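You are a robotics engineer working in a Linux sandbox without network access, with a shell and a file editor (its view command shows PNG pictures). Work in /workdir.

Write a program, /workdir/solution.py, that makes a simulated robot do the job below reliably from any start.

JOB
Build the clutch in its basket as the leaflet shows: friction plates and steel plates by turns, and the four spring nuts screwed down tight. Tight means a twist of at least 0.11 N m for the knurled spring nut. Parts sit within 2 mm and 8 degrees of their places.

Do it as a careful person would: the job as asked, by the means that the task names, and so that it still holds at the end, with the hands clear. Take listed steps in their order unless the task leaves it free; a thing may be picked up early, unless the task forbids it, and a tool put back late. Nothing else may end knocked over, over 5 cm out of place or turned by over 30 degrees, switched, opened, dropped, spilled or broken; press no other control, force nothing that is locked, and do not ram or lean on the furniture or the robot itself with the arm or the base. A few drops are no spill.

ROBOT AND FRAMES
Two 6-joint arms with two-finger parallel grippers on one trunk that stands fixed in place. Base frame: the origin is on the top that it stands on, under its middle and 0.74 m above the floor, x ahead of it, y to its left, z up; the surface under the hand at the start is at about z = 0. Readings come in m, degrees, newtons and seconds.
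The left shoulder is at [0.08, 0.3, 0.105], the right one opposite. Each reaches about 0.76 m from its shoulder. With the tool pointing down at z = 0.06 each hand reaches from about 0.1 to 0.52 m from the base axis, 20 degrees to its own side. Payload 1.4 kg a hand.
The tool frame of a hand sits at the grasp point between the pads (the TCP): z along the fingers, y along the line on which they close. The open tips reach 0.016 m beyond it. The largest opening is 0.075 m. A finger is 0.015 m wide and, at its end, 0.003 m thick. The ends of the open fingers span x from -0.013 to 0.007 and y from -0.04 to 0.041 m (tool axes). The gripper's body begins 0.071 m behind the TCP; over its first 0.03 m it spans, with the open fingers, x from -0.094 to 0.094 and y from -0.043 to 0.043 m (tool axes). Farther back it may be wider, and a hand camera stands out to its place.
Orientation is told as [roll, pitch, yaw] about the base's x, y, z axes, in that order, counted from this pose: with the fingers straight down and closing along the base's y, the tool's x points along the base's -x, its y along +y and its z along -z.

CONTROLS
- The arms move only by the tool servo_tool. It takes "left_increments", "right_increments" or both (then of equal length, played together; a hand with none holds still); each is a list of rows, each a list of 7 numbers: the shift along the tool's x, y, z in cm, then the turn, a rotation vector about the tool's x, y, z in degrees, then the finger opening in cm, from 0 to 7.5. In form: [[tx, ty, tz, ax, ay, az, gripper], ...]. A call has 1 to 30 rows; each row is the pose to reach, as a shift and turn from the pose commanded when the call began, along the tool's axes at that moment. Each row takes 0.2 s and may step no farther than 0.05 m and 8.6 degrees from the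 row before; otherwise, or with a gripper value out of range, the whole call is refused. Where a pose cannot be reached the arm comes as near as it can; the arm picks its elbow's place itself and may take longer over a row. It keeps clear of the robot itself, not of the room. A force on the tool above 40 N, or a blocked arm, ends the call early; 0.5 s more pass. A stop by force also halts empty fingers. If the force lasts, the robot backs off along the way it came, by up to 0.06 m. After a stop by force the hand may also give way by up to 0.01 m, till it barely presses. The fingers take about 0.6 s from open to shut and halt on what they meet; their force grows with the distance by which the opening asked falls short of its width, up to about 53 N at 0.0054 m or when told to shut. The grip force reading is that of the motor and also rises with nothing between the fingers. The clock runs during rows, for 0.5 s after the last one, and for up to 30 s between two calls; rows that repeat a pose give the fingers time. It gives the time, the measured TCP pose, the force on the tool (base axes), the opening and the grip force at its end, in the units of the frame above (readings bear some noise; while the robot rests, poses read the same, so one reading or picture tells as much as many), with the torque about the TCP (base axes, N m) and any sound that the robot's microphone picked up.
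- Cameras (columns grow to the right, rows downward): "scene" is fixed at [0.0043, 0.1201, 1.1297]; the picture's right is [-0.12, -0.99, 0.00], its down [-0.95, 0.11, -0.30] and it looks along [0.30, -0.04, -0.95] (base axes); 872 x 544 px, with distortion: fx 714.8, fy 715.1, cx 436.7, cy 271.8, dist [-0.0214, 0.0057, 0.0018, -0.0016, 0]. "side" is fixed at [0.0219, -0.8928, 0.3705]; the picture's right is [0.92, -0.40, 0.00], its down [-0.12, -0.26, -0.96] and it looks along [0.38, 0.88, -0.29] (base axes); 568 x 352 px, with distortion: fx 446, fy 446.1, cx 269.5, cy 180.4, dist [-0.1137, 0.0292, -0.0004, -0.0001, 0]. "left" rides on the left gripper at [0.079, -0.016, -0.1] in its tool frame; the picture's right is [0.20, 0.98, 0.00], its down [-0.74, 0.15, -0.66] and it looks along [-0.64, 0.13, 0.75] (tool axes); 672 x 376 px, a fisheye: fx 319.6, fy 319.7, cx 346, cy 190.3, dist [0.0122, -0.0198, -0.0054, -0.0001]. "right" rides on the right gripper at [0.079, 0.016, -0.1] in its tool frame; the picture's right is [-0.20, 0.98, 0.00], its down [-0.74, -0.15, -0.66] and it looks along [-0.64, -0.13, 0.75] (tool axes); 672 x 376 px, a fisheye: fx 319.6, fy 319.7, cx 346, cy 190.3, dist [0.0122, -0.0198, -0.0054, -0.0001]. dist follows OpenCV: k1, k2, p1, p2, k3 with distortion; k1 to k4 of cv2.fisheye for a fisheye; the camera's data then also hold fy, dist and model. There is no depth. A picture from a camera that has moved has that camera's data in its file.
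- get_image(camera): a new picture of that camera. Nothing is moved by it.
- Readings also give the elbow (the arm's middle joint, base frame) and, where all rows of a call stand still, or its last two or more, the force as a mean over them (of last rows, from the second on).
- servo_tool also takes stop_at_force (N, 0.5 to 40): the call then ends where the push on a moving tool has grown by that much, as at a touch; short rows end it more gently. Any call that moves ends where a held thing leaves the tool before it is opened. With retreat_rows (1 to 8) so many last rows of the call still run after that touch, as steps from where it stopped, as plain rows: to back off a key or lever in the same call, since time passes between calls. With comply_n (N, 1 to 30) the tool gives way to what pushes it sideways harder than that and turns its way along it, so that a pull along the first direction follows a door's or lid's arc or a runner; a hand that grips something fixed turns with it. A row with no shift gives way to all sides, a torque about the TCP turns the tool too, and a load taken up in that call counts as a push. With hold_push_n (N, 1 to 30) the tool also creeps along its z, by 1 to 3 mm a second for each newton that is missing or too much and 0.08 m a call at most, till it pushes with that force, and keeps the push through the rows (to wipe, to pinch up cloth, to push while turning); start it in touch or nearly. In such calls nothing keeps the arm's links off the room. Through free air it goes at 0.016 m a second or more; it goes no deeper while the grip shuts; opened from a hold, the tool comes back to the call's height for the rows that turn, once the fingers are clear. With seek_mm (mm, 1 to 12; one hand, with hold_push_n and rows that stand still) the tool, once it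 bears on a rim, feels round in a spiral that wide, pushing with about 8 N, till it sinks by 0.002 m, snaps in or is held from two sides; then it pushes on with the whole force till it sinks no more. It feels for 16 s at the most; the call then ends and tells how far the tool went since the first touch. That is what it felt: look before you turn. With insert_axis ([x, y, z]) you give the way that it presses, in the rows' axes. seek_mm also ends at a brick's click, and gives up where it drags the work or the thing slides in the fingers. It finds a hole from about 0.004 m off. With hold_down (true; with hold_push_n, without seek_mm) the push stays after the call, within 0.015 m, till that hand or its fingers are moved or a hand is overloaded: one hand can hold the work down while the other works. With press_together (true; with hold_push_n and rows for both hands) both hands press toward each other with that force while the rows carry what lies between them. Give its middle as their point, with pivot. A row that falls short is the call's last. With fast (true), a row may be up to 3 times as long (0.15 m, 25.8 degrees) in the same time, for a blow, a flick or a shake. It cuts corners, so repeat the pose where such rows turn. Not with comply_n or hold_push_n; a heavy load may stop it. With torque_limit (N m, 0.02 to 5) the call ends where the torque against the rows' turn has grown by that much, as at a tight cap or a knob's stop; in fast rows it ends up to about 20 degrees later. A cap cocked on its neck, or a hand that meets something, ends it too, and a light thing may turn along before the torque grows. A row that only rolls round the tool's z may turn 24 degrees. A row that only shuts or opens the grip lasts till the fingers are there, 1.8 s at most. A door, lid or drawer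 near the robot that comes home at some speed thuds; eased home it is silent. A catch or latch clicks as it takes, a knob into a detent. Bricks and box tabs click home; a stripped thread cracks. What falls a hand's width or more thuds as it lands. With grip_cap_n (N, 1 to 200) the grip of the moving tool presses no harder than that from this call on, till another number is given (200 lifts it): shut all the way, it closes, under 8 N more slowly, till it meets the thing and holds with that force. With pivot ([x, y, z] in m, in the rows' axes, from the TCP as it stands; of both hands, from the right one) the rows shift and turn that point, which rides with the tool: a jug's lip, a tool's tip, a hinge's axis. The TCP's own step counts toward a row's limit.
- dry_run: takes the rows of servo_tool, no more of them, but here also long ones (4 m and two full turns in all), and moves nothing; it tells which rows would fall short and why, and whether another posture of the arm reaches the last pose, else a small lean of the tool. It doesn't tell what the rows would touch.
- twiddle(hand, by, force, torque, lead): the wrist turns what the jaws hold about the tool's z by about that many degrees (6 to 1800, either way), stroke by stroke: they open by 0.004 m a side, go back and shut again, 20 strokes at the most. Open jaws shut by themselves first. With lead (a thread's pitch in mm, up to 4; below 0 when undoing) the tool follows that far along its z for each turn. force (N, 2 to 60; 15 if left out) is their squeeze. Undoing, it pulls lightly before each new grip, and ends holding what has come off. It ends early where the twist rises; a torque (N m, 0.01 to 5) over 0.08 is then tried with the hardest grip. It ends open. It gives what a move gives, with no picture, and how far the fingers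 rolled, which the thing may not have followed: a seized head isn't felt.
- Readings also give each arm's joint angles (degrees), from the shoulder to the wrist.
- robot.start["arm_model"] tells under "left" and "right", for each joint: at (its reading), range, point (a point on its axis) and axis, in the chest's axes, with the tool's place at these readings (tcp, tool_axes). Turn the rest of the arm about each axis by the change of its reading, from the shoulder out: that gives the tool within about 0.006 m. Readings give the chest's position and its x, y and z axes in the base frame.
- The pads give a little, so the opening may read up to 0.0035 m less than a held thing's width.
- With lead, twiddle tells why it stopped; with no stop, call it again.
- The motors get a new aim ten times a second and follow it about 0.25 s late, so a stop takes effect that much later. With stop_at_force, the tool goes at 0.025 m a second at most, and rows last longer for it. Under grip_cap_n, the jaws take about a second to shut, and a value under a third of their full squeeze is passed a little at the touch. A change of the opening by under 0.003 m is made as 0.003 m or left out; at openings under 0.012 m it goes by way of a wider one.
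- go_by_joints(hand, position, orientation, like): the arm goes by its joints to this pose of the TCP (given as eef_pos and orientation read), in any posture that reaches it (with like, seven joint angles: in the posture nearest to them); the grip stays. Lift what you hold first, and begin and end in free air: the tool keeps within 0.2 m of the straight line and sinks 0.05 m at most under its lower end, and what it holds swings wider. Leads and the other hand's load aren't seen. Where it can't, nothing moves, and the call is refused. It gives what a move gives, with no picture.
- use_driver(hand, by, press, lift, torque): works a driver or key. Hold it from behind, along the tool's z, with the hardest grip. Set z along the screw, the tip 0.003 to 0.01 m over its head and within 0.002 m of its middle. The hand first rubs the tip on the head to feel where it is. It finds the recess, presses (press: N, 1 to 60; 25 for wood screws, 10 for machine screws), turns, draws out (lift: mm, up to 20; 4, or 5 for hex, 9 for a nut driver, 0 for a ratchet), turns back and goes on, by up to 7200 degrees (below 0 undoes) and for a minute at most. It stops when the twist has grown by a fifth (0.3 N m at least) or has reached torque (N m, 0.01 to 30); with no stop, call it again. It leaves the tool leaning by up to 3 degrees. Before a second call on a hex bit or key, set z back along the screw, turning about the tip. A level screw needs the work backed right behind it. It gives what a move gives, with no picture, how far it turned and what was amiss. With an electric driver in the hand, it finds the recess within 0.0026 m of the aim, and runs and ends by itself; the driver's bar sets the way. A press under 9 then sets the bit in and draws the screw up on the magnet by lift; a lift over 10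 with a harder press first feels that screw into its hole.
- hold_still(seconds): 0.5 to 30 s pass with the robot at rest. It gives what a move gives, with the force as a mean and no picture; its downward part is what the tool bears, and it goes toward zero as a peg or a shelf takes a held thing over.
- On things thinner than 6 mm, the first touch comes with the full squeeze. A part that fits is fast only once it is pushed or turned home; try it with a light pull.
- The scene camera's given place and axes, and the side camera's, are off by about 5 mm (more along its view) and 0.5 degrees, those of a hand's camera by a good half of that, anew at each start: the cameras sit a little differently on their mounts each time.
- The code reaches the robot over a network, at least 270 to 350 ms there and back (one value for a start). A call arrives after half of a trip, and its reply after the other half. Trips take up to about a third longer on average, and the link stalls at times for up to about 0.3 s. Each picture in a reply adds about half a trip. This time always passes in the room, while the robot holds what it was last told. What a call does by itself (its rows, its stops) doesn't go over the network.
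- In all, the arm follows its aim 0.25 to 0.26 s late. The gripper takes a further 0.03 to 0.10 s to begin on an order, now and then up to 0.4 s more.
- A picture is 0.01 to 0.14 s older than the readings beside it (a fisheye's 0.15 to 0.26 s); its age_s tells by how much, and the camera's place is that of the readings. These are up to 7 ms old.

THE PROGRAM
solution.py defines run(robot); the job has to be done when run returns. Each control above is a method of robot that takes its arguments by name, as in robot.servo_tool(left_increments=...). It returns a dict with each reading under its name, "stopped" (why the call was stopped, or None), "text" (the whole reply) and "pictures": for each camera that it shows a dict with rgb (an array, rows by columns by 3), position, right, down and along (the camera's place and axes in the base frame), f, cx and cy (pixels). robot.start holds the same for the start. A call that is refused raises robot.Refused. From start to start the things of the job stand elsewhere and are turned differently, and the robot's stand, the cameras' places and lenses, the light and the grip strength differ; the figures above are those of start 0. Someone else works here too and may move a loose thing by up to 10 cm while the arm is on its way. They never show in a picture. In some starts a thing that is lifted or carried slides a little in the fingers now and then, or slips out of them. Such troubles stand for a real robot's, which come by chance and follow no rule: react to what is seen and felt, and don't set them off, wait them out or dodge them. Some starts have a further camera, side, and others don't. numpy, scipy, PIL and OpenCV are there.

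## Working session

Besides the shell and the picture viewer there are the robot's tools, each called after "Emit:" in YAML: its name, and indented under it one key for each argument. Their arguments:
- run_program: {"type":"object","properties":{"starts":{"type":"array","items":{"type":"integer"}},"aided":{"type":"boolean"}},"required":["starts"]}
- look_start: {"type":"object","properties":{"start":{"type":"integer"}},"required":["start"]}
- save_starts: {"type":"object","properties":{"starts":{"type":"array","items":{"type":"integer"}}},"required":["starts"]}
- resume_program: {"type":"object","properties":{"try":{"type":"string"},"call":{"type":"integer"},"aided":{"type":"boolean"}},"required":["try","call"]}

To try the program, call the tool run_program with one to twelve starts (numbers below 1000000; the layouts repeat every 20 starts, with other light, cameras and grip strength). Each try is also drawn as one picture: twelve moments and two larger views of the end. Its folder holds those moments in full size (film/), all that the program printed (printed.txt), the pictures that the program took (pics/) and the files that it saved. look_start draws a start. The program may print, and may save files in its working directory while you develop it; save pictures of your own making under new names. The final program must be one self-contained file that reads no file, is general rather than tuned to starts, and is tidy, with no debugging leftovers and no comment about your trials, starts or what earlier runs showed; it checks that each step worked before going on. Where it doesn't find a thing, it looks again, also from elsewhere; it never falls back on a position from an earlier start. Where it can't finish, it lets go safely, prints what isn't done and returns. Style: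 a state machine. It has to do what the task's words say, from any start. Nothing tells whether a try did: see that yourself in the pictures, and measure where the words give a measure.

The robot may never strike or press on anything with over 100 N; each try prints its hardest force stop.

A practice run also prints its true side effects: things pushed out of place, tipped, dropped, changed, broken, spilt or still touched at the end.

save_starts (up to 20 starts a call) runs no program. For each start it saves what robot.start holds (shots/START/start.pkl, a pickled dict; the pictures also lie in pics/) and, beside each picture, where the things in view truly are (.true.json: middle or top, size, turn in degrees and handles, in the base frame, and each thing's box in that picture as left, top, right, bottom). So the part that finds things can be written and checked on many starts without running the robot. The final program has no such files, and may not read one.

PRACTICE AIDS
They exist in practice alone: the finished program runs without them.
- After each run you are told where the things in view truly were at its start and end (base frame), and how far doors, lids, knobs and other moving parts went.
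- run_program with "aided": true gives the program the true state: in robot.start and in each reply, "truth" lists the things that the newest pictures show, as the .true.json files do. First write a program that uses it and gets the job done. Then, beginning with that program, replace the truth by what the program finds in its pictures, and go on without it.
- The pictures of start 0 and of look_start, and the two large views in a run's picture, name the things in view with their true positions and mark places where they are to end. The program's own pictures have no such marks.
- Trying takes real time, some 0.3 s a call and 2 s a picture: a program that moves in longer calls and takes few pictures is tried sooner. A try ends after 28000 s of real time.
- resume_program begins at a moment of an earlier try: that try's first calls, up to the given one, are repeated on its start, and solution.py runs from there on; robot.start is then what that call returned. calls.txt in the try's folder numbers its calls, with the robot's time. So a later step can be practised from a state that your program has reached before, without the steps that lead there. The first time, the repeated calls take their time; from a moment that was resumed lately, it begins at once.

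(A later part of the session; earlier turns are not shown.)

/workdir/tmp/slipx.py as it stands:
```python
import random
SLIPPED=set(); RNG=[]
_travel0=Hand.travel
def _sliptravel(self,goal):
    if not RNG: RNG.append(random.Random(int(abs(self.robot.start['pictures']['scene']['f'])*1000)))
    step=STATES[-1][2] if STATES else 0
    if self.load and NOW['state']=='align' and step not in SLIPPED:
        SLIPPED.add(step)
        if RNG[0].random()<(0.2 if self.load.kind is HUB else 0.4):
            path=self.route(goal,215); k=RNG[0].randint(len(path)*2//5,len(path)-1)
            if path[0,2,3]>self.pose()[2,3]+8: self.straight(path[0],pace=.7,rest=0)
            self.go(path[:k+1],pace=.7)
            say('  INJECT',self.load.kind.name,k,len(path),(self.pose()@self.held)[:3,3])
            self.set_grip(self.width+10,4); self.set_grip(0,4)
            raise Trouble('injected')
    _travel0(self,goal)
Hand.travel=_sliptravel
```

Emit:
run_program:
  starts: [180,181,182,183,184,185,186,187,188,192,198,199]

```text
start 180: the program ran to its end; ended at 2033 s after 1030 calls; force stops 0; side effects: none; picture: runs/040_start180/film.png
truly, at the start (base frame, m): clutch basket middle [0.31, 0.06, 0.035], turned -90.0 degrees; hub spacer middle [0.568, 0.337, 0.004], turned 127.0 degrees; clutch hub middle [0.466, 0.07, 0.032], turned -87.0 degrees; friction plate middle [0.286, 0.476, 0.019], turned -92.0 degrees; steel plate middle [0.296, -0.182, 0.018], turned -89.0 degrees; friction plate middle [0.28, 0.332, 0.019], turned -92.0 degrees; steel plate middle [0.298, -0.326, 0.018], turned -89.0 degrees; friction plate middle [0.43, 0.471, 0.019], turned -92.0 degrees; steel plate middle [0.44, -0.18, 0.018], turned -89.0 degrees; friction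 plate middle [0.424, 0.327, 0.019], turned -92.0 degrees; red pressure plate middle [0.441, -0.401, 0.021], turned -87.0 degrees; lifter bearing middle [0.497, -0.023, 0.006], turned -103.0 degrees; lifter pin middle [0.322, -0.05, 0.013], turned -128.0 degrees; clutch spring middle [0.224, 0.222, 0.02], turned -34.0 degrees; clutch spring middle [0.203, 0.059, 0.011], turned 91.0 degrees; clutch spring middle [0.315, 0.21, 0.02], turned -26.0 degrees
truly, at the end (base frame, m): clutch basket middle [0.31, 0.06, 0.035], turned -90.0 degrees; hub spacer middle [0.31, 0.06, 0.036], turned 81.0 degrees; clutch hub middle [0.31, 0.06, 0.072], turned -88.0 degrees; friction plate middle [0.31, 0.059, 0.051], turned -90.0 degrees; steel plate middle [0.31, 0.061, 0.053], turned 2.0 degrees; friction plate middle [0.31, 0.06, 0.046], turned 31.0 degrees; friction plate middle [0.388, 0.1, 0.042], turned -64.0 degrees; steel plate middle [0.31, 0.06, 0.059], turned -178.0 degrees; friction plate middle [0.31, 0.06, 0.056], turned -90.0 degrees; red pressure plate middle [0.438, -0.486, 0.012], turned -88.0 degrees; lifter bearing middle [0.497, -0.023, 0.006], turned -103.0 degrees; lifter pin middle [0.322, -0.05, 0.013], turned -128.0 degrees; clutch spring middle [0.224, 0.222, 0.02], turned -34.0 degrees; clutch spring middle [0.203, 0.059, 0.011], turned 91.0 degrees; clutch spring middle [0.315, 0.21, 0.02], turned -26.0 degrees; clutch spring middle [0.387, 0.212, 0.02], turned -138.0 degrees
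align: injected
align: injected
pick: the fingers missed the friction plate
align: injected
align: injected
Not done: friction plate, pressure plate, bearing, pin, spring, spring, spring, spring, nut, nut, nut, nut
t 2033 cpu 139

start 181: the program ran to its end; ended at 1370 s after 701 calls; force stops 0; side effects: none; picture: runs/040_start181/film.png
truly, at the start (base frame, m): clutch basket middle [0.305, -0.037, 0.035], turned -91.0 degrees; hub spacer middle [0.101, 0.032, 0.004], turned 13.0 degrees; clutch hub middle [0.466, 0.004, 0.032], turned -92.0 degrees; friction plate middle [0.289, 0.35, 0.019], turned -92.0 degrees; steel plate middle [0.263, -0.316, 0.018], turned -92.0 degrees; friction plate middle [0.284, 0.206, 0.019], turned -92.0 degrees; steel plate middle [0.259, -0.459, 0.018], turned -92.0 degrees; friction plate middle [0.433, 0.344, 0.019], turned -92.0 degrees; steel plate middle [0.407, -0.32, 0.018], turned -92.0 degrees; friction plate middle [0.428, 0.2, 0.019], turned -92.0 degrees; red pressure plate middle [0.424, -0.442, 0.027], turned -101.0 degrees; lifter bearing middle [0.407, -0.222, 0.015], turned -92.0 degrees; lifter pin middle [0.207, -0.217, 0.022], turned -13.0 degrees; clutch spring middle [0.185, 0.04, 0.011], turned -53.0 degrees; clutch spring middle [0.283, 0.108, 0.02], turned -92.0 degrees; clutch spring middle [0.321, 0.064, 0.011], turned -12.0 degrees
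truly, at the end (base frame, m): clutch basket middle [0.305, -0.037, 0.035], turned -91.0 degrees; hub spacer middle [0.305, -0.037, 0.036], turned 55.0 degrees; clutch hub middle [0.305, -0.037, 0.072], turned -91.0 degrees; steel plate middle [0.304, -0.037, 0.053], turned 179.0 degrees; friction plate middle [0.305, -0.037, 0.046], turned 89.0 degrees; steel plate middle [0.304, -0.038, 0.048], turned -1.0 degrees; friction plate middle [0.305, -0.038, 0.056], turned 29.0 degrees; steel plate middle [0.305, -0.037, 0.059], turned 179.0 degrees; friction plate middle [0.304, -0.037, 0.061], turned -91.0 degrees; red pressure plate middle [0.305, -0.038, 0.075], turned -91.0 degrees; lifter bearing middle [0.305, -0.038, 0.087], turned -49.0 degrees; lifter pin middle [0.305, -0.038, 0.093], turned 138.0 degrees; clutch spring middle [0.185, 0.04, 0.011], turned -53.0 degrees; clutch spring middle [0.284, 0.107, 0.02], turned -92.0 degrees; clutch spring middle [0.319, 0.064, 0.011], turned -11.0 degrees; clutch spring middle [0.335, 0.055, 0.008], turned 3.0 degrees
align: injected
align: injected
t 1369 cpu 114

start 182: the program ran to its end; ended at 2604 s after 1233 calls; force stops 0; side effects: none; picture: runs/040_start182/film.png
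truly, at the start (base frame, m): clutch basket middle [0.265, 0.072, 0.035], turned -3.0 degrees; hub spacer middle [0.596, 0.368, 0.004], turned 179.0 degrees; clutch hub middle [0.47, 0.06, 0.032], turned -90.0 degrees; friction plate middle [0.279, 0.438, 0.019], turned -90.0 degrees; steel plate middle [0.282, -0.196, 0.018], turned -96.0 degrees; friction plate middle [0.278, 0.294, 0.019], turned -90.0 degrees; steel plate middle [0.268, -0.339, 0.018], turned -96.0 degrees; friction plate middle [0.423, 0.437, 0.019], turned -90.0 degrees; steel plate middle [0.425, -0.21, 0.018], turned -96.0 degrees; friction plate middle [0.422, 0.293, 0.019], turned -90.0 degrees; red pressure plate middle [0.475, -0.386, 0.022], turned 102.0 degrees; lifter bearing middle [0.487, -0.031, 0.006], turned -159.0 degrees; lifter pin middle [0.473, 0.141, 0.013], turned -136.0 degrees; clutch spring middle [0.151, 0.147, 0.011], turned 110.0 degrees; clutch spring middle [0.281, 0.196, 0.02], turned -90.0 degrees; clutch spring middle [0.327, 0.195, 0.02], turned -90.0 degrees
truly, at the end (base frame, m): clutch basket middle [0.265, 0.072, 0.035], turned -3.0 degrees; hub spacer middle [0.265, 0.072, 0.036], turned 169.0 degrees; clutch hub middle [0.265, 0.072, 0.072], turned 82.0 degrees; friction plate middle [0.265, 0.072, 0.046], turned 57.0 degrees; steel plate middle [0.265, 0.072, 0.048], turned -99.0 degrees; friction plate middle [0.265, 0.072, 0.051], turned 116.0 degrees; steel plate middle [0.31, 0.026, 0.065], turned 159.0 degrees; friction plate middle [0.423, 0.437, 0.019], turned -90.0 degrees; steel plate middle [0.264, 0.072, 0.069], turned -7.0 degrees; friction plate middle [0.422, 0.293, 0.019], turned -90.0 degrees; red pressure plate middle [0.475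, -0.386, 0.022], turned 102.0 degrees; lifter bearing middle [0.487, -0.031, 0.006], turned -159.0 degrees; lifter pin middle [0.473, 0.141, 0.013], turned -136.0 degrees; clutch spring middle [0.151, 0.147, 0.011], turned 110.0 degrees; clutch spring middle [0.281, 0.196, 0.02], turned -90.0 degrees; clutch spring middle [0.327, 0.195, 0.02], turned -90.0 degrees
align: injected
lower: the spacer does not go in
lower: the spacer does not go in
align: the right arm stopped short: out of reach or blocked
lower: the spacer does not go in
lower: the spacer does not go in
lower: the spacer does not go in
align: injected
align: injected
align: injected
align: the right arm stopped short: out of reach or blocked
pick: the left arm stopped short: out of reach or blocked
Not done: steel plate, friction plate, steel plate, friction plate, pressure plate, bearing, pin, spring, spring, spring, spring, nut, nut, nut, nut
t 2604 cpu 178

start 183: the program ran to its end; ended at 2879 s after 1519 calls; force stops 0; side effects: ignition chart tipped; lifter bearing on the floor; ignition chart was pushed out of place; picture: runs/040_start183/film.png
truly, at the start (base frame, m): clutch basket middle [0.324, -0.036, 0.035], turned -90.0 degrees; hub spacer middle [0.643, 0.227, 0.004], turned -5.0 degrees; clutch hub middle [0.469, -0.047, 0.032], turned -90.0 degrees; friction plate middle [0.284, 0.342, 0.019], turned -95.0 degrees; steel plate middle [0.285, -0.268, 0.018], turned -94.0 degrees; friction plate middle [0.271, 0.199, 0.019], turned -95.0 degrees; steel plate middle [0.274, -0.412, 0.018], turned -94.0 degrees; friction plate middle [0.427, 0.33, 0.019], turned -95.0 degrees; steel plate middle [0.429, -0.279, 0.018], turned -94.0 degrees; friction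 plate middle [0.415, 0.186, 0.019], turned -95.0 degrees; red pressure plate middle [0.417, -0.395, 0.029], turned 165.0 degrees; lifter bearing middle [0.127, -0.2, 0.006], turned 16.0 degrees; lifter pin middle [0.199, -0.112, 0.013], turned 38.0 degrees; clutch spring middle [0.128, 0.171, 0.011], turned 22.0 degrees; clutch spring middle [0.276, 0.087, 0.02], turned 83.0 degrees; clutch spring middle [0.324, 0.081, 0.02], turned 72.0 degrees
truly, at the end (base frame, m): clutch basket middle [0.324, -0.036, 0.035], turned -90.0 degrees; clutch hub middle [0.324, -0.035, 0.072], turned -91.0 degrees; steel plate middle [0.325, -0.036, 0.053], turned 180.0 degrees; friction plate middle [0.325, -0.036, 0.046], turned 90.0 degrees; steel plate middle [0.325, -0.036, 0.048], turned 180.0 degrees; friction plate middle [0.325, -0.036, 0.056], turned -90.0 degrees; steel plate middle [0.324, -0.035, 0.059], turned -121.0 degrees; friction plate middle [0.324, -0.035, 0.061], turned -90.0 degrees; red pressure plate middle [0.324, -0.035, 0.075], turned 0.0 degrees; lifter bearing middle [-0.236, 0.929, -0.734], turned -159.0 degrees; lifter pin middle [0.199, -0.112, 0.013], turned 38.0 degrees; clutch spring middle [0.128, 0.171, 0.011], turned 22.0 degrees; clutch spring middle [0.276, 0.087, 0.02], turned 83.0 degrees; clutch spring middle [0.324, 0.081, 0.02], turned 72.0 degrees; clutch spring middle [0.358, 0.093, 0.02], turned -95.0 degrees; knurled spring nut middle [0.225, -0.176, 0.015], turned -51.0 degrees
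lower: the spacer does not go in
lower: the spacer does not go in
lower: the spacer does not go in
align: injected
align: injected
align: injected
pick: the fingers missed the friction plate
align: injected
align: injected
inspect: no bearing at [ 132. -200.   14.]
align: injected
inspect: no bearing at [102. 389.  14.]
inspect: no bearing at [ 203. -115.   14.]
inspect: no bearing at [  39. -289.   14.]
inspect: neither hand can look at [ 32. 336.  14.]
inspect: the right arm stopped short: out of reach or blocked
inspect: no bearing at [103. 389.  14.]
inspect: no bearing at [ 38. 317.  14.]
inspect: no bearing at [ 205. -112.   14.]
inspect: the right arm stopped short: out of reach or blocked
inspect: no bearing at [103. 389.  14.]
inspect: the left arm finds no way to [  -1. -223.  131.]
inspect: no bearing at [  38. -280.   14.]
inspect: no bearing at [103. 389.  14.]
Not done: bearing, pin, spring, spring, spring, spring, nut, nut, nut, nut
t 2879 cpu 213

start 184: the program ran to its end; ended at 809 s after 391 calls; force stops 0; side effects: none; picture: runs/040_start184/film.png
truly, at the start (base frame, m): clutch basket middle [0.313, 0.058, 0.035], turned -91.0 degrees; hub spacer middle [0.247, 0.168, 0.011], turned 174.0 degrees; clutch hub middle [0.469, 0.079, 0.032], turned -89.0 degrees; friction plate middle [0.283, 0.44, 0.019], turned -90.0 degrees; steel plate middle [0.262, -0.193, 0.018], turned -89.0 degrees; friction plate middle [0.283, 0.296, 0.019], turned -90.0 degrees; steel plate middle [0.266, -0.337, 0.018], turned -89.0 degrees; friction plate middle [0.427, 0.44, 0.019], turned -90.0 degrees; steel plate middle [0.406, -0.189, 0.018], turned -89.0 degrees; friction plate middle [0.427, 0.296, 0.019], turned -90.0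 degrees; red pressure plate middle [0.406, -0.304, 0.029], turned 96.0 degrees; lifter bearing middle [0.551, -0.343, 0.006], turned 132.0 degrees; lifter pin middle [0.51, -0.211, 0.013], turned 164.0 degrees; clutch spring middle [0.168, 0.159, 0.011], turned -57.0 degrees; clutch spring middle [0.207, 0.069, 0.011], turned 42.0 degrees; clutch spring middle [0.33, 0.158, 0.011], turned -3.0 degrees
truly, at the end (base frame, m): clutch basket middle [0.313, 0.058, 0.035], turned -91.0 degrees; hub spacer middle [0.313, 0.058, 0.036], turned -112.0 degrees; clutch hub middle [0.415, 0.058, 0.061], turned -85.0 degrees; friction plate middle [0.283, 0.44, 0.019], turned -90.0 degrees; steel plate middle [0.262, -0.193, 0.018], turned -89.0 degrees; friction plate middle [0.283, 0.296, 0.019], turned -90.0 degrees; steel plate middle [0.266, -0.337, 0.018], turned -89.0 degrees; friction plate middle [0.427, 0.44, 0.019], turned -90.0 degrees; steel plate middle [0.406, -0.189, 0.018], turned -89.0 degrees; friction plate middle [0.427, 0.296, 0.019], turned -90.0 degrees; red pressure plate middle [0.406, -0.304, 0.029], turned 96.0 degrees; lifter bearing middle [0.551, -0.343, 0.006], turned 132.0 degrees; lifter pin middle [0.51, -0.211, 0.013], turned 164.0 degrees; clutch spring middle [0.168, 0.159, 0.011], turned -57.0 degrees; clutch spring middle [0.207, 0.069, 0.011], turned 42.0 degrees; clutch spring middle [0.33, 0.158, 0.011], turned -3.0 degrees
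align: injected
plan: no way to grasp the hub
plan: no way to grasp the hub
plan: no way to grasp the hub
plan: no way to grasp the hub
plan: no way to grasp the hub
plan: no way to grasp the hub
plan: no way to grasp the hub
plan: no way to grasp the hub
Not done: hub, friction plate, steel plate, friction plate, steel plate, friction plate, steel plate, friction plate, pressure plate, bearing, pin, spring, spring, spring, spring, nut, nut, nut, nut
t 809 cpu 121

start 185: the program ran to its end; ended at 753 s after 406 calls; force stops 0; side effects: none; picture: runs/040_start185/film.png
truly, at the start (base frame, m): clutch basket middle [0.31, 0.06, 0.035], turned -90.0 degrees; hub spacer middle [0.205, 0.095, 0.004], turned -94.0 degrees; clutch hub middle [0.47, 0.06, 0.032], turned -90.0 degrees; friction plate middle [0.283, 0.44, 0.019], turned -90.0 degrees; steel plate middle [0.266, -0.213, 0.018], turned -87.0 degrees; friction plate middle [0.283, 0.296, 0.019], turned -90.0 degrees; steel plate middle [0.274, -0.356, 0.018], turned -87.0 degrees; friction plate middle [0.427, 0.44, 0.019], turned -90.0 degrees; steel plate middle [0.41, -0.205, 0.018], turned -87.0 degrees; friction plate middle [0.427, 0.296, 0.019], turned -90.0 degrees; red pressure plate middle [0.39, -0.414, 0.022], turned -15.0 degrees; lifter bearing middle [0.118, 0.001, 0.006], turned -82.0 degrees; lifter pin middle [0.536, -0.195, 0.013], turned 32.0 degrees; clutch spring middle [0.138, 0.123, 0.011], turned -38.0 degrees; clutch spring middle [0.286, 0.198, 0.02], turned -90.0 degrees; clutch spring middle [0.326, 0.164, 0.011], turned 70.0 degrees
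truly, at the end (base frame, m): clutch basket middle [0.31, 0.06, 0.035], turned -90.0 degrees; hub spacer middle [0.31, 0.06, 0.036], turned 96.0 degrees; clutch hub middle [0.412, 0.049, 0.061], turned -92.0 degrees; friction plate middle [0.283, 0.44, 0.019], turned -90.0 degrees; steel plate middle [0.266, -0.213, 0.018], turned -87.0 degrees; friction plate middle [0.283, 0.296, 0.019], turned -90.0 degrees; steel plate middle [0.274, -0.356, 0.018], turned -87.0 degrees; friction plate middle [0.427, 0.44, 0.019], turned -90.0 degrees; steel plate middle [0.41, -0.205, 0.018], turned -87.0 degrees; friction plate middle [0.427, 0.296, 0.019], turned -90.0 degrees; red pressure plate middle [0.39, -0.414, 0.022], turned -15.0 degrees; lifter bearing middle [0.118, 0.001, 0.006], turned -82.0 degrees; lifter pin middle [0.536, -0.195, 0.013], turned 32.0 degrees; clutch spring middle [0.138, 0.123, 0.011], turned -38.0 degrees; clutch spring middle [0.286, 0.198, 0.02], turned -90.0 degrees; clutch spring middle [0.326, 0.164, 0.011], turned 70.0 degrees
inspect: no spacer at [191.  95.  14.]
align: injected
plan: no way to grasp the hub
plan: no way to grasp the hub
pick: the hub is not where it was
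plan: no way to grasp the hub
plan: no way to grasp the hub
pick: the hub is not where it was
plan: no way to grasp the hub
pick: the hub is not where it was
Not done: hub, friction plate, steel plate, friction plate, steel plate, friction plate, steel plate, friction plate, pressure plate, bearing, pin, spring, spring, spring, spring, nut, nut, nut, nut
t 753 cpu 90

start 186: the program ran to its end; ended at 1865 s after 973 calls; force stops 0; side effects: none; picture: runs/040_start186/film.png
truly, at the start (base frame, m): clutch basket middle [0.31, 0.11, 0.035], turned -90.0 degrees; hub spacer middle [0.471, 0.266, 0.01], turned -127.0 degrees; clutch hub middle [0.465, 0.132, 0.032], turned -85.0 degrees; friction plate middle [0.261, 0.506, 0.019], turned -80.0 degrees; steel plate middle [0.292, -0.141, 0.018], turned -89.0 degrees; friction plate middle [0.287, 0.365, 0.019], turned -80.0 degrees; steel plate middle [0.293, -0.285, 0.018], turned -89.0 degrees; friction plate middle [0.403, 0.532, 0.019], turned -80.0 degrees; steel plate middle [0.436, -0.14, 0.018], turned -89.0 degrees; friction plate middle [0.429, 0.391, 0.019], turned -80.0 degrees; red pressure plate middle [0.467, -0.255, 0.027], turned -26.0 degrees; lifter bearing middle [0.481, 0.021, 0.006], turned 171.0 degrees; lifter pin middle [0.182, 0.085, 0.013], turned -66.0 degrees; clutch spring middle [0.135, 0.172, 0.011], turned 159.0 degrees; clutch spring middle [0.328, 0.229, 0.008], turned -169.0 degrees; clutch spring middle [0.376, 0.238, 0.008], turned 10.0 degrees
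truly, at the end (base frame, m): clutch basket middle [0.31, 0.11, 0.035], turned -90.0 degrees; hub spacer middle [0.31, 0.11, 0.036], turned 162.0 degrees; clutch hub middle [0.31, 0.11, 0.072], turned 89.0 degrees; friction plate middle [0.31, 0.11, 0.046], turned -91.0 degrees; steel plate middle [0.309, 0.109, 0.053], turned -31.0 degrees; friction plate middle [0.31, 0.11, 0.051], turned -91.0 degrees; steel plate middle [0.31, 0.11, 0.048], turned -89.0 degrees; friction plate middle [0.31, 0.11, 0.061], turned -90.0 degrees; steel plate middle [0.31, 0.11, 0.059], turned 180.0 degrees; friction plate middle [0.309, 0.11, 0.056], turned 150.0 degrees; red pressure plate middle [0.31, 0.11, 0.075], turned -1.0 degrees; lifter bearing middle [0.31, 0.11, 0.087], turned 22.0 degrees; lifter pin middle [0.31, 0.111, 0.093], turned 23.0 degrees; clutch spring middle [0.135, 0.172, 0.011], turned 159.0 degrees; clutch spring middle [0.328, 0.229, 0.008], turned -169.0 degrees; clutch spring middle [0.41, 0.245, 0.008], turned -170.0 degrees
align: injected
align: injected
pick: the right arm stopped short: stopped in row 10 (right hand): the held thing left the tool; the commanded pose is now the measured one
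align: the left arm stopped short: out of reach or blocked
pick: the fingers missed the steel plate
align: injected
align: injected
t 1864 cpu 181

start 187: the program ran to its end; ended at 2128 s after 1038 calls; force stops 0; side effects: none; picture: runs/040_start187/film.png
truly, at the start (base frame, m): clutch basket middle [0.296, 0.001, 0.035], turned -91.0 degrees; hub spacer middle [0.485, 0.201, 0.013], turned 25.0 degrees; clutch hub middle [0.464, -0.017, 0.032], turned -93.0 degrees; friction plate middle [0.248, 0.417, 0.019], turned -79.0 degrees; steel plate middle [0.284, -0.25, 0.018], turned -84.0 degrees; friction plate middle [0.277, 0.276, 0.019], turned -79.0 degrees; steel plate middle [0.298, -0.393, 0.018], turned -84.0 degrees; friction plate middle [0.389, 0.445, 0.019], turned -79.0 degrees; steel plate middle [0.427, -0.235, 0.018], turned -84.0 degrees; friction plate middle [0.418, 0.304, 0.019], turned -79.0 degrees; red pressure plate middle [0.416, -0.404, 0.027], turned -118.0 degrees; lifter bearing middle [0.415, -0.138, 0.015], turned -84.0 degrees; lifter pin middle [0.22, -0.18, 0.022], turned 106.0 degrees; clutch spring middle [0.118, 0.098, 0.011], turned -165.0 degrees; clutch spring middle [0.313, 0.164, 0.02], turned 89.0 degrees; clutch spring middle [0.344, 0.189, 0.02], turned -79.0 degrees
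truly, at the end (base frame, m): clutch basket middle [0.296, 0.001, 0.035], turned -91.0 degrees; hub spacer middle [0.296, 0.001, 0.036], turned -61.0 degrees; clutch hub middle [0.296, 0.001, 0.072], turned 179.0 degrees; friction plate middle [0.296, 0.001, 0.046], turned -90.0 degrees; steel plate middle [0.296, 0.0, 0.053], turned 179.0 degrees; friction plate middle [0.296, 0.001, 0.051], turned 149.0 degrees; steel plate middle [0.296, 0.001, 0.048], turned -1.0 degrees; friction plate middle [0.296, 0.0, 0.061], turned -91.0 degrees; steel plate middle [0.295, 0.0, 0.059], turned 179.0 degrees; friction plate middle [0.295, 0.0, 0.056], turned -91.0 degrees; red pressure plate middle [0.297, 0.001, 0.075], turned 88.0 degrees; lifter bearing middle [0.296, 0.0, 0.087], turned -104.0 degrees; lifter pin middle [0.296, 0.0, 0.093], turned 117.0 degrees; clutch spring middle [0.118, 0.098, 0.011], turned -165.0 degrees; clutch spring middle [0.313, 0.164, 0.02], turned 89.0 degrees; clutch spring middle [0.344, 0.189, 0.02], turned -79.0 degrees
align: injected
inspect: no hub at [408.   6.  -0.]
inspect: no hub at [401.  12.   0.]
inspect: no hub at [420.  20.  -0.]
align: the left arm stopped short: stopped in row 14 (left hand): the held thing left the tool; the commanded pose is now the measured one
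align: injected
align: injected
align: injected
lower: the pin does not go in
lower: the pin does not go in
lower: the pin does not go in
align: the left arm stopped short: out of reach or blocked
t 2127 cpu 261

start 188: the program ran to its end; ended at 839 s after 387 calls; force stops 0; side effects: none; picture: runs/040_start188/film.png
truly, at the start (base frame, m): clutch basket middle [0.308, 0.069, 0.035], turned -92.0 degrees; hub spacer middle [0.48, 0.148, 0.004], turned -153.0 degrees; clutch hub middle [0.47, 0.06, 0.032], turned -90.0 degrees; friction plate middle [0.29, 0.457, 0.019], turned -86.0 degrees; steel plate middle [0.274, -0.198, 0.018], turned -90.0 degrees; friction plate middle [0.299, 0.313, 0.019], turned -86.0 degrees; steel plate middle [0.274, -0.342, 0.018], turned -90.0 degrees; friction plate middle [0.434, 0.465, 0.019], turned -86.0 degrees; steel plate middle [0.418, -0.198, 0.018], turned -90.0 degrees; friction plate middle [0.443, 0.322, 0.019], turned -86.0 degrees; red pressure plate middle [0.426, -0.398, 0.024], turned -14.0 degrees; lifter bearing middle [0.57, -0.187, 0.006], turned 25.0 degrees; lifter pin middle [0.511, -0.102, 0.013], turned -42.0 degrees; clutch spring middle [0.156, 0.15, 0.011], turned 101.0 degrees; clutch spring middle [0.308, 0.215, 0.02], turned -86.0 degrees; clutch spring middle [0.354, 0.218, 0.02], turned -86.0 degrees
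truly, at the end (base frame, m): clutch basket middle [0.308, 0.069, 0.035], turned -92.0 degrees; hub spacer middle [0.308, 0.069, 0.036], turned -18.0 degrees; clutch hub middle [0.406, 0.043, 0.061], turned -95.0 degrees; friction plate middle [0.29, 0.457, 0.019], turned -86.0 degrees; steel plate middle [0.274, -0.198, 0.018], turned -90.0 degrees; friction plate middle [0.299, 0.313, 0.019], turned -86.0 degrees; steel plate middle [0.274, -0.342, 0.018], turned -90.0 degrees; friction plate middle [0.434, 0.465, 0.019], turned -86.0 degrees; steel plate middle [0.418, -0.198, 0.018], turned -90.0 degrees; friction plate middle [0.443, 0.322, 0.019], turned -86.0 degrees; red pressure plate middle [0.426, -0.398, 0.024], turned -14.0 degrees; lifter bearing middle [0.57, -0.187, 0.006], turned 25.0 degrees; lifter pin middle [0.511, -0.102, 0.013], turned -42.0 degrees; clutch spring middle [0.156, 0.15, 0.011], turned 101.0 degrees; clutch spring middle [0.308, 0.215, 0.02], turned -86.0 degrees; clutch spring middle [0.354, 0.218, 0.02], turned -86.0 degrees
align: injected
plan: no way to grasp the hub
plan: no way to grasp the hub
plan: no way to grasp the hub
plan: no way to grasp the hub
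plan: no way to grasp the hub
plan: no way to grasp the hub
plan: no way to grasp the hub
plan: no way to grasp the hub
Not done: hub, friction plate, steel plate, friction plate, steel plate, friction plate, steel plate, friction plate, pressure plate, bearing, pin, spring, spring, spring, spring, nut, nut, nut, nut
t 839 cpu 106

start 192: the program ran to its end; ended at 1503 s after 557 calls; force stops 0; side effects: none; picture: runs/040_start192/film.png
truly, at the start (base frame, m): clutch basket middle [0.31, 0.01, 0.035], turned -90.0 degrees; hub spacer middle [0.476, 0.166, 0.011], turned 29.0 degrees; clutch hub middle [0.464, 0.039, 0.032], turned -88.0 degrees; friction plate middle [0.259, 0.42, 0.019], turned -85.0 degrees; steel plate middle [0.282, -0.267, 0.018], turned -86.0 degrees; friction plate middle [0.273, 0.276, 0.019], turned -85.0 degrees; steel plate middle [0.293, -0.411, 0.018], turned -86.0 degrees; friction plate middle [0.402, 0.433, 0.019], turned -85.0 degrees; steel plate middle [0.426, -0.256, 0.018], turned -86.0 degrees; friction plate middle [0.416, 0.29, 0.019], turned -85.0 degrees; red pressure plate middle [0.447, -0.452, 0.025], turned 75.0 degrees; lifter bearing middle [0.17, -0.04, 0.006], turned 19.0 degrees; lifter pin middle [0.499, -0.209, 0.013], turned 42.0 degrees; clutch spring middle [0.154, 0.061, 0.011], turned -162.0 degrees; clutch spring middle [0.285, 0.179, 0.02], turned -85.0 degrees; clutch spring middle [0.352, 0.136, 0.008], turned -174.0 degrees
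truly, at the end (base frame, m): clutch basket middle [0.31, 0.01, 0.035], turned -90.0 degrees; hub spacer middle [0.31, 0.01, 0.036], turned 132.0 degrees; clutch hub middle [0.376, 0.116, 0.044], turned 105.0 degrees; friction plate middle [0.259, 0.42, 0.019], turned -85.0 degrees; steel plate middle [0.282, -0.267, 0.018], turned -86.0 degrees; friction plate middle [0.273, 0.276, 0.019], turned -85.0 degrees; steel plate middle [0.293, -0.411, 0.018], turned -86.0 degrees; friction plate middle [0.402, 0.433, 0.019], turned -85.0 degrees; steel plate middle [0.426, -0.256, 0.018], turned -86.0 degrees; friction plate middle [0.416, 0.29, 0.019], turned -85.0 degrees; red pressure plate middle [0.447, -0.452, 0.025], turned 75.0 degrees; lifter bearing middle [0.17, -0.04, 0.006], turned 19.0 degrees; lifter pin middle [0.499, -0.209, 0.013], turned 42.0 degrees; clutch spring middle [0.154, 0.061, 0.011], turned -162.0 degrees; clutch spring middle [0.285, 0.179, 0.02], turned -85.0 degrees; clutch spring middle [0.283, 0.099, 0.008], turned -151.0 degrees
align: injected
inspect: no hub at [476. -37.  -0.]
inspect: no hub at [470. -44.  -0.]
inspect: the right arm stopped short: out of reach or blocked
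inspect: no hub at [474. -37.  -0.]
inspect: the right arm stopped short: out of reach or blocked
inspect: no hub at [430. -13.  -0.]
inspect: no hub at [435. -18.  -0.]
inspect: no hub at [425.  16.   0.]
inspect: the left arm stopped short: out of reach or blocked
inspect: the left arm stopped short: out of reach or blocked
inspect: the left arm stopped short: out of reach or blocked
inspect: the left arm stopped short: out of reach or blocked
inspect: no hub at [448.  69.   0.]
inspect: no hub at [440.  61.  -0.]
inspect: the left arm stopped short: out of reach or blocked
inspect: the left arm stopped short: out of reach or blocked
inspect: the left arm stopped short: out of reach or blocked
inspect: the left arm stopped short: out of reach or blocked
inspect: the left arm stopped short: out of reach or blocked
Not done: hub, friction plate, steel plate, friction plate, steel plate, friction plate, steel plate, friction plate, pressure plate, bearing, pin, spring, spring, spring, spring, nut, nut, nut, nut
t 1503 cpu 386

start 198: the program ran to its end; ended at 2320 s after 734 calls; force stops 0; side effects: none; picture: runs/040_start198/film.png
truly, at the start (base frame, m): clutch basket middle [0.309, 0.053, 0.035], turned -88.0 degrees; hub spacer middle [0.585, 0.362, 0.004], turned 75.0 degrees; clutch hub middle [0.47, 0.06, 0.032], turned -90.0 degrees; friction plate middle [0.246, 0.471, 0.019], turned -82.0 degrees; steel plate middle [0.305, -0.175, 0.018], turned -90.0 degrees; friction plate middle [0.265, 0.328, 0.019], turned -82.0 degrees; steel plate middle [0.304, -0.319, 0.018], turned -90.0 degrees; friction plate middle [0.388, 0.491, 0.019], turned -82.0 degrees; steel plate middle [0.449, -0.177, 0.018], turned -90.0 degrees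; friction plate middle [0.408, 0.348, 0.019], turned -82.0 degrees; red pressure plate middle [0.502, -0.349, 0.023], turned -12.0 degrees; lifter bearing middle [0.127, -0.122, 0.006], turned -112.0 degrees; lifter pin middle [0.226, -0.08, 0.013], turned -25.0 degrees; clutch spring middle [0.159, 0.151, 0.011], turned -175.0 degrees; clutch spring middle [0.183, 0.049, 0.011], turned -159.0 degrees; clutch spring middle [0.327, 0.238, 0.02], turned -82.0 degrees
truly, at the end (base frame, m): clutch basket middle [0.309, 0.053, 0.035], turned -88.0 degrees; hub spacer middle [0.309, 0.053, 0.036], turned 13.0 degrees; clutch hub middle [0.43, 0.144, 0.035], turned 2.0 degrees; friction plate middle [0.246, 0.471, 0.019], turned -82.0 degrees; steel plate middle [0.305, -0.175, 0.018], turned -90.0 degrees; friction plate middle [0.265, 0.328, 0.019], turned -82.0 degrees; steel plate middle [0.304, -0.319, 0.018], turned -90.0 degrees; friction plate middle [0.388, 0.491, 0.019], turned -82.0 degrees; steel plate middle [0.449, -0.177, 0.018], turned -90.0 degrees; friction plate middle [0.408, 0.348, 0.019], turned -82.0 degrees; red pressure plate middle [0.502, -0.349, 0.023], turned -12.0 degrees; lifter bearing middle [0.127, -0.122, 0.006], turned -112.0 degrees; lifter pin middle [0.226, -0.08, 0.013], turned -25.0 degrees; clutch spring middle [0.159, 0.151, 0.011], turned -175.0 degrees; clutch spring middle [0.183, 0.049, 0.011], turned -159.0 degrees; clutch spring middle [0.327, 0.238, 0.02], turned -82.0 degrees
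align: injected
inspect: no hub at [469.  61.   0.]
inspect: no hub at [464.  64.   0.]
inspect: no hub at [471.  63.   0.]
inspect: no hub at [478.  73.  -0.]
inspect: no hub at [478.  76.   0.]
inspect: no hub at [478.  76.   0.]
inspect: no hub at [478.  75.   0.]
inspect: no hub at [477.  75.   0.]
inspect: no hub at [477.  74.   0.]
inspect: no hub at [476.  71.   0.]
inspect: no hub at [476.  73.   0.]
inspect: no hub at [475.  72.   0.]
inspect: no hub at [475.  73.   0.]
inspect: no hub at [473.  71.   0.]
inspect: no hub at [476.  73.   0.]
inspect: no hub at [475.  72.   0.]
inspect: no hub at [477.  74.   0.]
inspect: no hub at [473.  73.  -0.]
inspect: no hub at [477.  73.   0.]
inspect: no hub at [471.  63.  -0.]
inspect: no hub at [471.  64.  -0.]
inspect: no hub at [471.  63.  -0.]
inspect: no hub at [470.  68.  -0.]
inspect: no hub at [470.  68.  -0.]
inspect: no hub at [470.  68.  -0.]
inspect: no hub at [469.  60.   0.]
inspect: no hub at [469.  62.   0.]
inspect: no hub at [469.  60.  -0.]
inspect: no hub at [469.  62.   0.]
inspect: no hub at [461.  73.   0.]
inspect: no hub at [455.  75.   0.]
Not done: hub, friction plate, steel plate, friction plate, steel plate, friction plate, steel plate, friction plate, pressure plate, bearing, pin, spring, spring, spring, spring, nut, nut, nut, nut
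t 2320 cpu 941

start 199: the program ran to its end; ended at 780 s after 373 calls; force stops 0; side effects: none; picture: runs/040_start199/film.png
truly, at the start (base frame, m): clutch basket middle [0.26, 0.06, 0.035], turned -90.0 degrees; hub spacer middle [0.561, 0.362, 0.004], turned 147.0 degrees; clutch hub middle [0.42, 0.06, 0.032], turned -90.0 degrees; friction plate middle [0.233, 0.44, 0.019], turned -90.0 degrees; steel plate middle [0.24, -0.189, 0.018], turned -88.0 degrees; friction plate middle [0.233, 0.296, 0.019], turned -90.0 degrees; steel plate middle [0.245, -0.333, 0.018], turned -88.0 degrees; friction plate middle [0.377, 0.44, 0.019], turned -90.0 degrees; steel plate middle [0.383, -0.184, 0.018], turned -88.0 degrees; friction plate middle [0.377, 0.296, 0.019], turned -90.0 degrees; red pressure plate middle [0.432, -0.284, 0.025], turned -38.0 degrees; lifter bearing middle [0.195, -0.075, 0.015], turned -11.0 degrees; lifter pin middle [0.335, -0.317, 0.022], turned -74.0 degrees; clutch spring middle [0.096, 0.116, 0.011], turned 128.0 degrees; clutch spring middle [0.223, 0.206, 0.02], turned 13.0 degrees; clutch spring middle [0.282, 0.198, 0.02], turned -90.0 degrees
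truly, at the end (base frame, m): clutch basket middle [0.26, 0.06, 0.035], turned -90.0 degrees; hub spacer middle [0.26, 0.06, 0.036], turned 62.0 degrees; clutch hub middle [0.361, 0.043, 0.061], turned -90.0 degrees; friction plate middle [0.233, 0.44, 0.019], turned -90.0 degrees; steel plate middle [0.24, -0.189, 0.018], turned -88.0 degrees; friction plate middle [0.233, 0.296, 0.019], turned -90.0 degrees; steel plate middle [0.245, -0.333, 0.018], turned -88.0 degrees; friction plate middle [0.377, 0.44, 0.019], turned -90.0 degrees; steel plate middle [0.383, -0.184, 0.018], turned -88.0 degrees; friction plate middle [0.377, 0.296, 0.019], turned -90.0 degrees; red pressure plate middle [0.432, -0.284, 0.025], turned -38.0 degrees; lifter bearing middle [0.195, -0.075, 0.015], turned -11.0 degrees; lifter pin middle [0.335, -0.317, 0.022], turned -74.0 degrees; clutch spring middle [0.096, 0.116, 0.011], turned 128.0 degrees; clutch spring middle [0.223, 0.206, 0.02], turned 13.0 degrees; clutch spring middle [0.282, 0.198, 0.02], turned -90.0 degrees
align: injected
plan: no way to grasp the hub
plan: no way to grasp the hub
plan: no way to grasp the hub
plan: no way to grasp the hub
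plan: no way to grasp the hub
plan: no way to grasp the hub
plan: no way to grasp the hub
plan: no way to grasp the hub
Not done: hub, friction plate, steel plate, friction plate, steel plate, friction plate, steel plate, friction plate, pressure plate, bearing, pin, spring, spring, spring, spring, nut, nut, nut, nut
t 779 cpu 108
```

```bash
cd /workdir; cat tmp/slipx.py | sed -n 9,10p; grep -v "^    \[" runs/040_start183/trace.txt | sed -n 1,95p | cut -c1-190
```

```text
        if RNG[0].random()<(0.2 if self.load.kind is HUB else 0.4):
            path=self.route(goal,215); k=RNG[0].randint(len(path)*2//5,len(path)-1)
0 t0 set_out 
9 t19 calibrate 
92 t150 choose spacer #1
92 t150 inspect 
    v20 spacer 0.00 at [643.5 219.1  14. ] tilt 0
    v20 spacer 0.66 at [652.8 217.8   2.7] tilt 1
102 t175 plan 
    left final cost 4.7 at [652.8 217.8   4. ] tilt 0 lean 40/40 goal z 37 gap 6 held [-4. -0. 15.] 1s
107 t175 pick 
    v22 spacer 0.63 n92 d [-0.   2.1  0.1] [ 0.4  0.2 -0. ]
    arrive 4 [0.4 1.1 3.1]
    width 30.5 held [-8.1 -0.  16.7]
122 t212 study_load 
    v23 spacer 0.55 n74 d [ 1.8 -3.   1.2] [0.4 0.5 0. ]
    v23 spacer 0.52 n74 d [ 1.9 -3.2  1. ] [ 0.   7.3 -0.1]
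    width 30.5 held [-4.6 -0.3 18.1]
123 t212 align 
    v24 spacer 0.65 n74 d [-0.   0.1 -1.2] [-0.7 -0.5 -0. ]
    v24 spacer 0.69 n73 d [-0.3 -0.1 -1. ] [-0.   8.1 -0.2]
    v24 basket 0.61 n401 d [-0.1 -1.8  0.8] [ 0.5 -0.2 -0. ]
    v25 spacer 0.67 n74 d [-0.1  0.  -1.3] [-1.1 -1.  -0. ]
    v25 spacer 0.66 n73 d [ 0.1  0.  -0.7] [-1.3 -0.2 -0. ]
    v25 basket 0.65 n402 d [-1.4 -3.2  1. ] [ 0.6 -0.2 -0.2]
    v26 spacer 0.69 n75 d [-0.1  0.1 -1.3] [-0.8 -2.3 -0. ]
    v26 spacer 0.67 n74 d [-0.   0.1 -0.8] [-0.9 -2.5 -0. ]
    v26 basket 0.66 n394 d [-1.4 -3.   1. ] [ 0.6 -0.2 -0.3]
    width 30.5 held [-5.5 -0.1 19.1]
133 t231 lower 
    sink True lag -1.9 of 5.0 calls 1
    sink False lag 22.9 of 4.0 calls 4
  TROUBLE the spacer does not go in
138 t254 recover 
142 t265 study_load 
    v27 spacer 0.58 n74 d [-0.1 -0.2 -1.1] [0.6 1.3 0. ]
    v27 spacer 0.57 n74 d [-0.1 -0.1 -0.5] [0.6 1.5 0. ]
    width 30.5 held [-5.3 -0.  19. ]
143 t265 align 
    v28 spacer 0.69 n73 d [ 0.  -0.1 -0.2] [-1.  3. -0.]
    v28 spacer 0.69 n73 d [ 0.  -0.1 -0.2] [-1.  3. -0.]
    v28 basket 0.65 n411 d [-1.3 -2.7  0.8] [ 0.4 -0.3 -0.2]
    v29 spacer 0.69 n76 d [ 0.   0.2 -0.7] [-0.8 -3.2 -0. ]
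    v29 spacer 0.68 n75 d [0.2 0.3 0.6] [-0.3 -6.5  0.2]
    v29 basket 0.65 n392 d [-0.6 -2.2  1. ] [ 0.4 -0.3 -0.2]
    v30 spacer 0.65 n74 d [ 0.3  0.1 -1. ] [-0.8 -1.8 -0. ]
    v30 spacer 0.63 n75 d [0.2 0.4 0.5] [ 0.3 -8.1  0.3]
    v30 basket 0.66 n389 d [ 0.3 -2.   1. ] [ 0.6 -0.2 -0. ]
    width 30.5 held [-6.1 -0.2 19.5]
157 t294 lower 
    sink True lag 0.2 of 5.0 calls 1
    sink False lag 24.3 of 4.0 calls 4
  TROUBLE the spacer does not go in
162 t315 recover 
167 t328 study_load 
    v31 spacer 0.55 n75 d [-0.   0.  -0.1] [0.4 0.2 0. ]
    v31 spacer 0.55 n75 d [-0.   0.  -0.1] [0.4 0.2 0. ]
    width 30.5 held [-5.4 -0.  19. ]
168 t328 align 
    v32 spacer 0.68 n76 d [ 0.1  0.2 -0.6] [-0.9 -3.5 -0. ]
    v32 spacer 0.68 n74 d [-0.3 -0.2 -0.6] [ 0.2  7.7 -0.4]
    v32 basket 0.65 n406 d [-0.1 -1.9  1.2] [ 0.4 -0.2  0. ]
    v33 spacer 0.69 n76 d [0.3 0.2 0. ] [-0.9 -3.7 -0. ]
    v33 spacer 0.70 n75 d [0.3 0.4 0.6] [-0.  -7.   0.3]
    v33 basket 0.65 n388 d [ 0.4 -1.7  1.1] [ 0.5 -0.2 -0. ]
    width 30.5 held [-5.6 -0.2 18.7]
175 t343 lower 
    sink True lag 1.0 of 5.0 calls 1
    sink False lag 22.0 of 4.0 calls 4
  TROUBLE the spacer does not go in
180 t365 recover 
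    arrive 4 [1.6 3.7 4. ]
193 t397 track 
    FALLEN v34 [([650.0, 228.0, 4.0], 0)]
198 t409 inspect 
    v35 spacer 0.00 at [650.5 228.1   4. ] tilt 0
    v35 spacer 0.61 at [653.3 223.9   3.5] tilt 1
208 t429 plan 
    left final cost 3.9 at [653.3 223.9   4. ] tilt 0 lean 35/35 goal z 37 gap 6 held [ 4. -0. 15.] 1s
213 t429 pick 
    v37 spacer 0.64 n96 d [ 0.1  1.7 -0.2] [-0.6  0.1 -0. ]
    arrive 2 [ 0.9  0.5 -1.1]
    width 30.8 held [ 4.8 -0.  13.6]
224 t457 study_load 
    v38 spacer 0.65 n67 d [ 0.7  0.  -0.1] [ 0.2 -0.  -0. ]
    v38 spacer 0.64 n67 d [ 0.5  0.  -0.1] [ 0.2  0.  -0. ]
    width 30.8 held [ 4.3  0.1 14.1]
225 t457 align 
    v39 spacer 0.60 n67 d [ 0.1 -0.3 -0.1] [-0.2  0.1  0. ]
    v39 spacer 0.60 n67 d [ 0.1 -0.3 -0.1] [-0.2  0.1  0. ]
    v39 basket 0.63 n385 d [-1.5 -2.3 -0. ] [ 0.2  0.2 -0.2]
    v40 spacer 0.63 n67 d [-0.1 -0.  -0. ] [-0.  -0.1  0. ]
    v40 spacer 0.63 n67 d [-0.1 -0.  -0. ] [-0.  -0.1  0. ]
    v40 basket 0.62 n407 d [-1.4 -2.4 -0.1] [ 0.3  0.1 -0.3]
    width 30.8 held [ 4.3  0.  14.2]
232 t472 lower 
    sink True lag 1.6 of 5.0 calls 1
```

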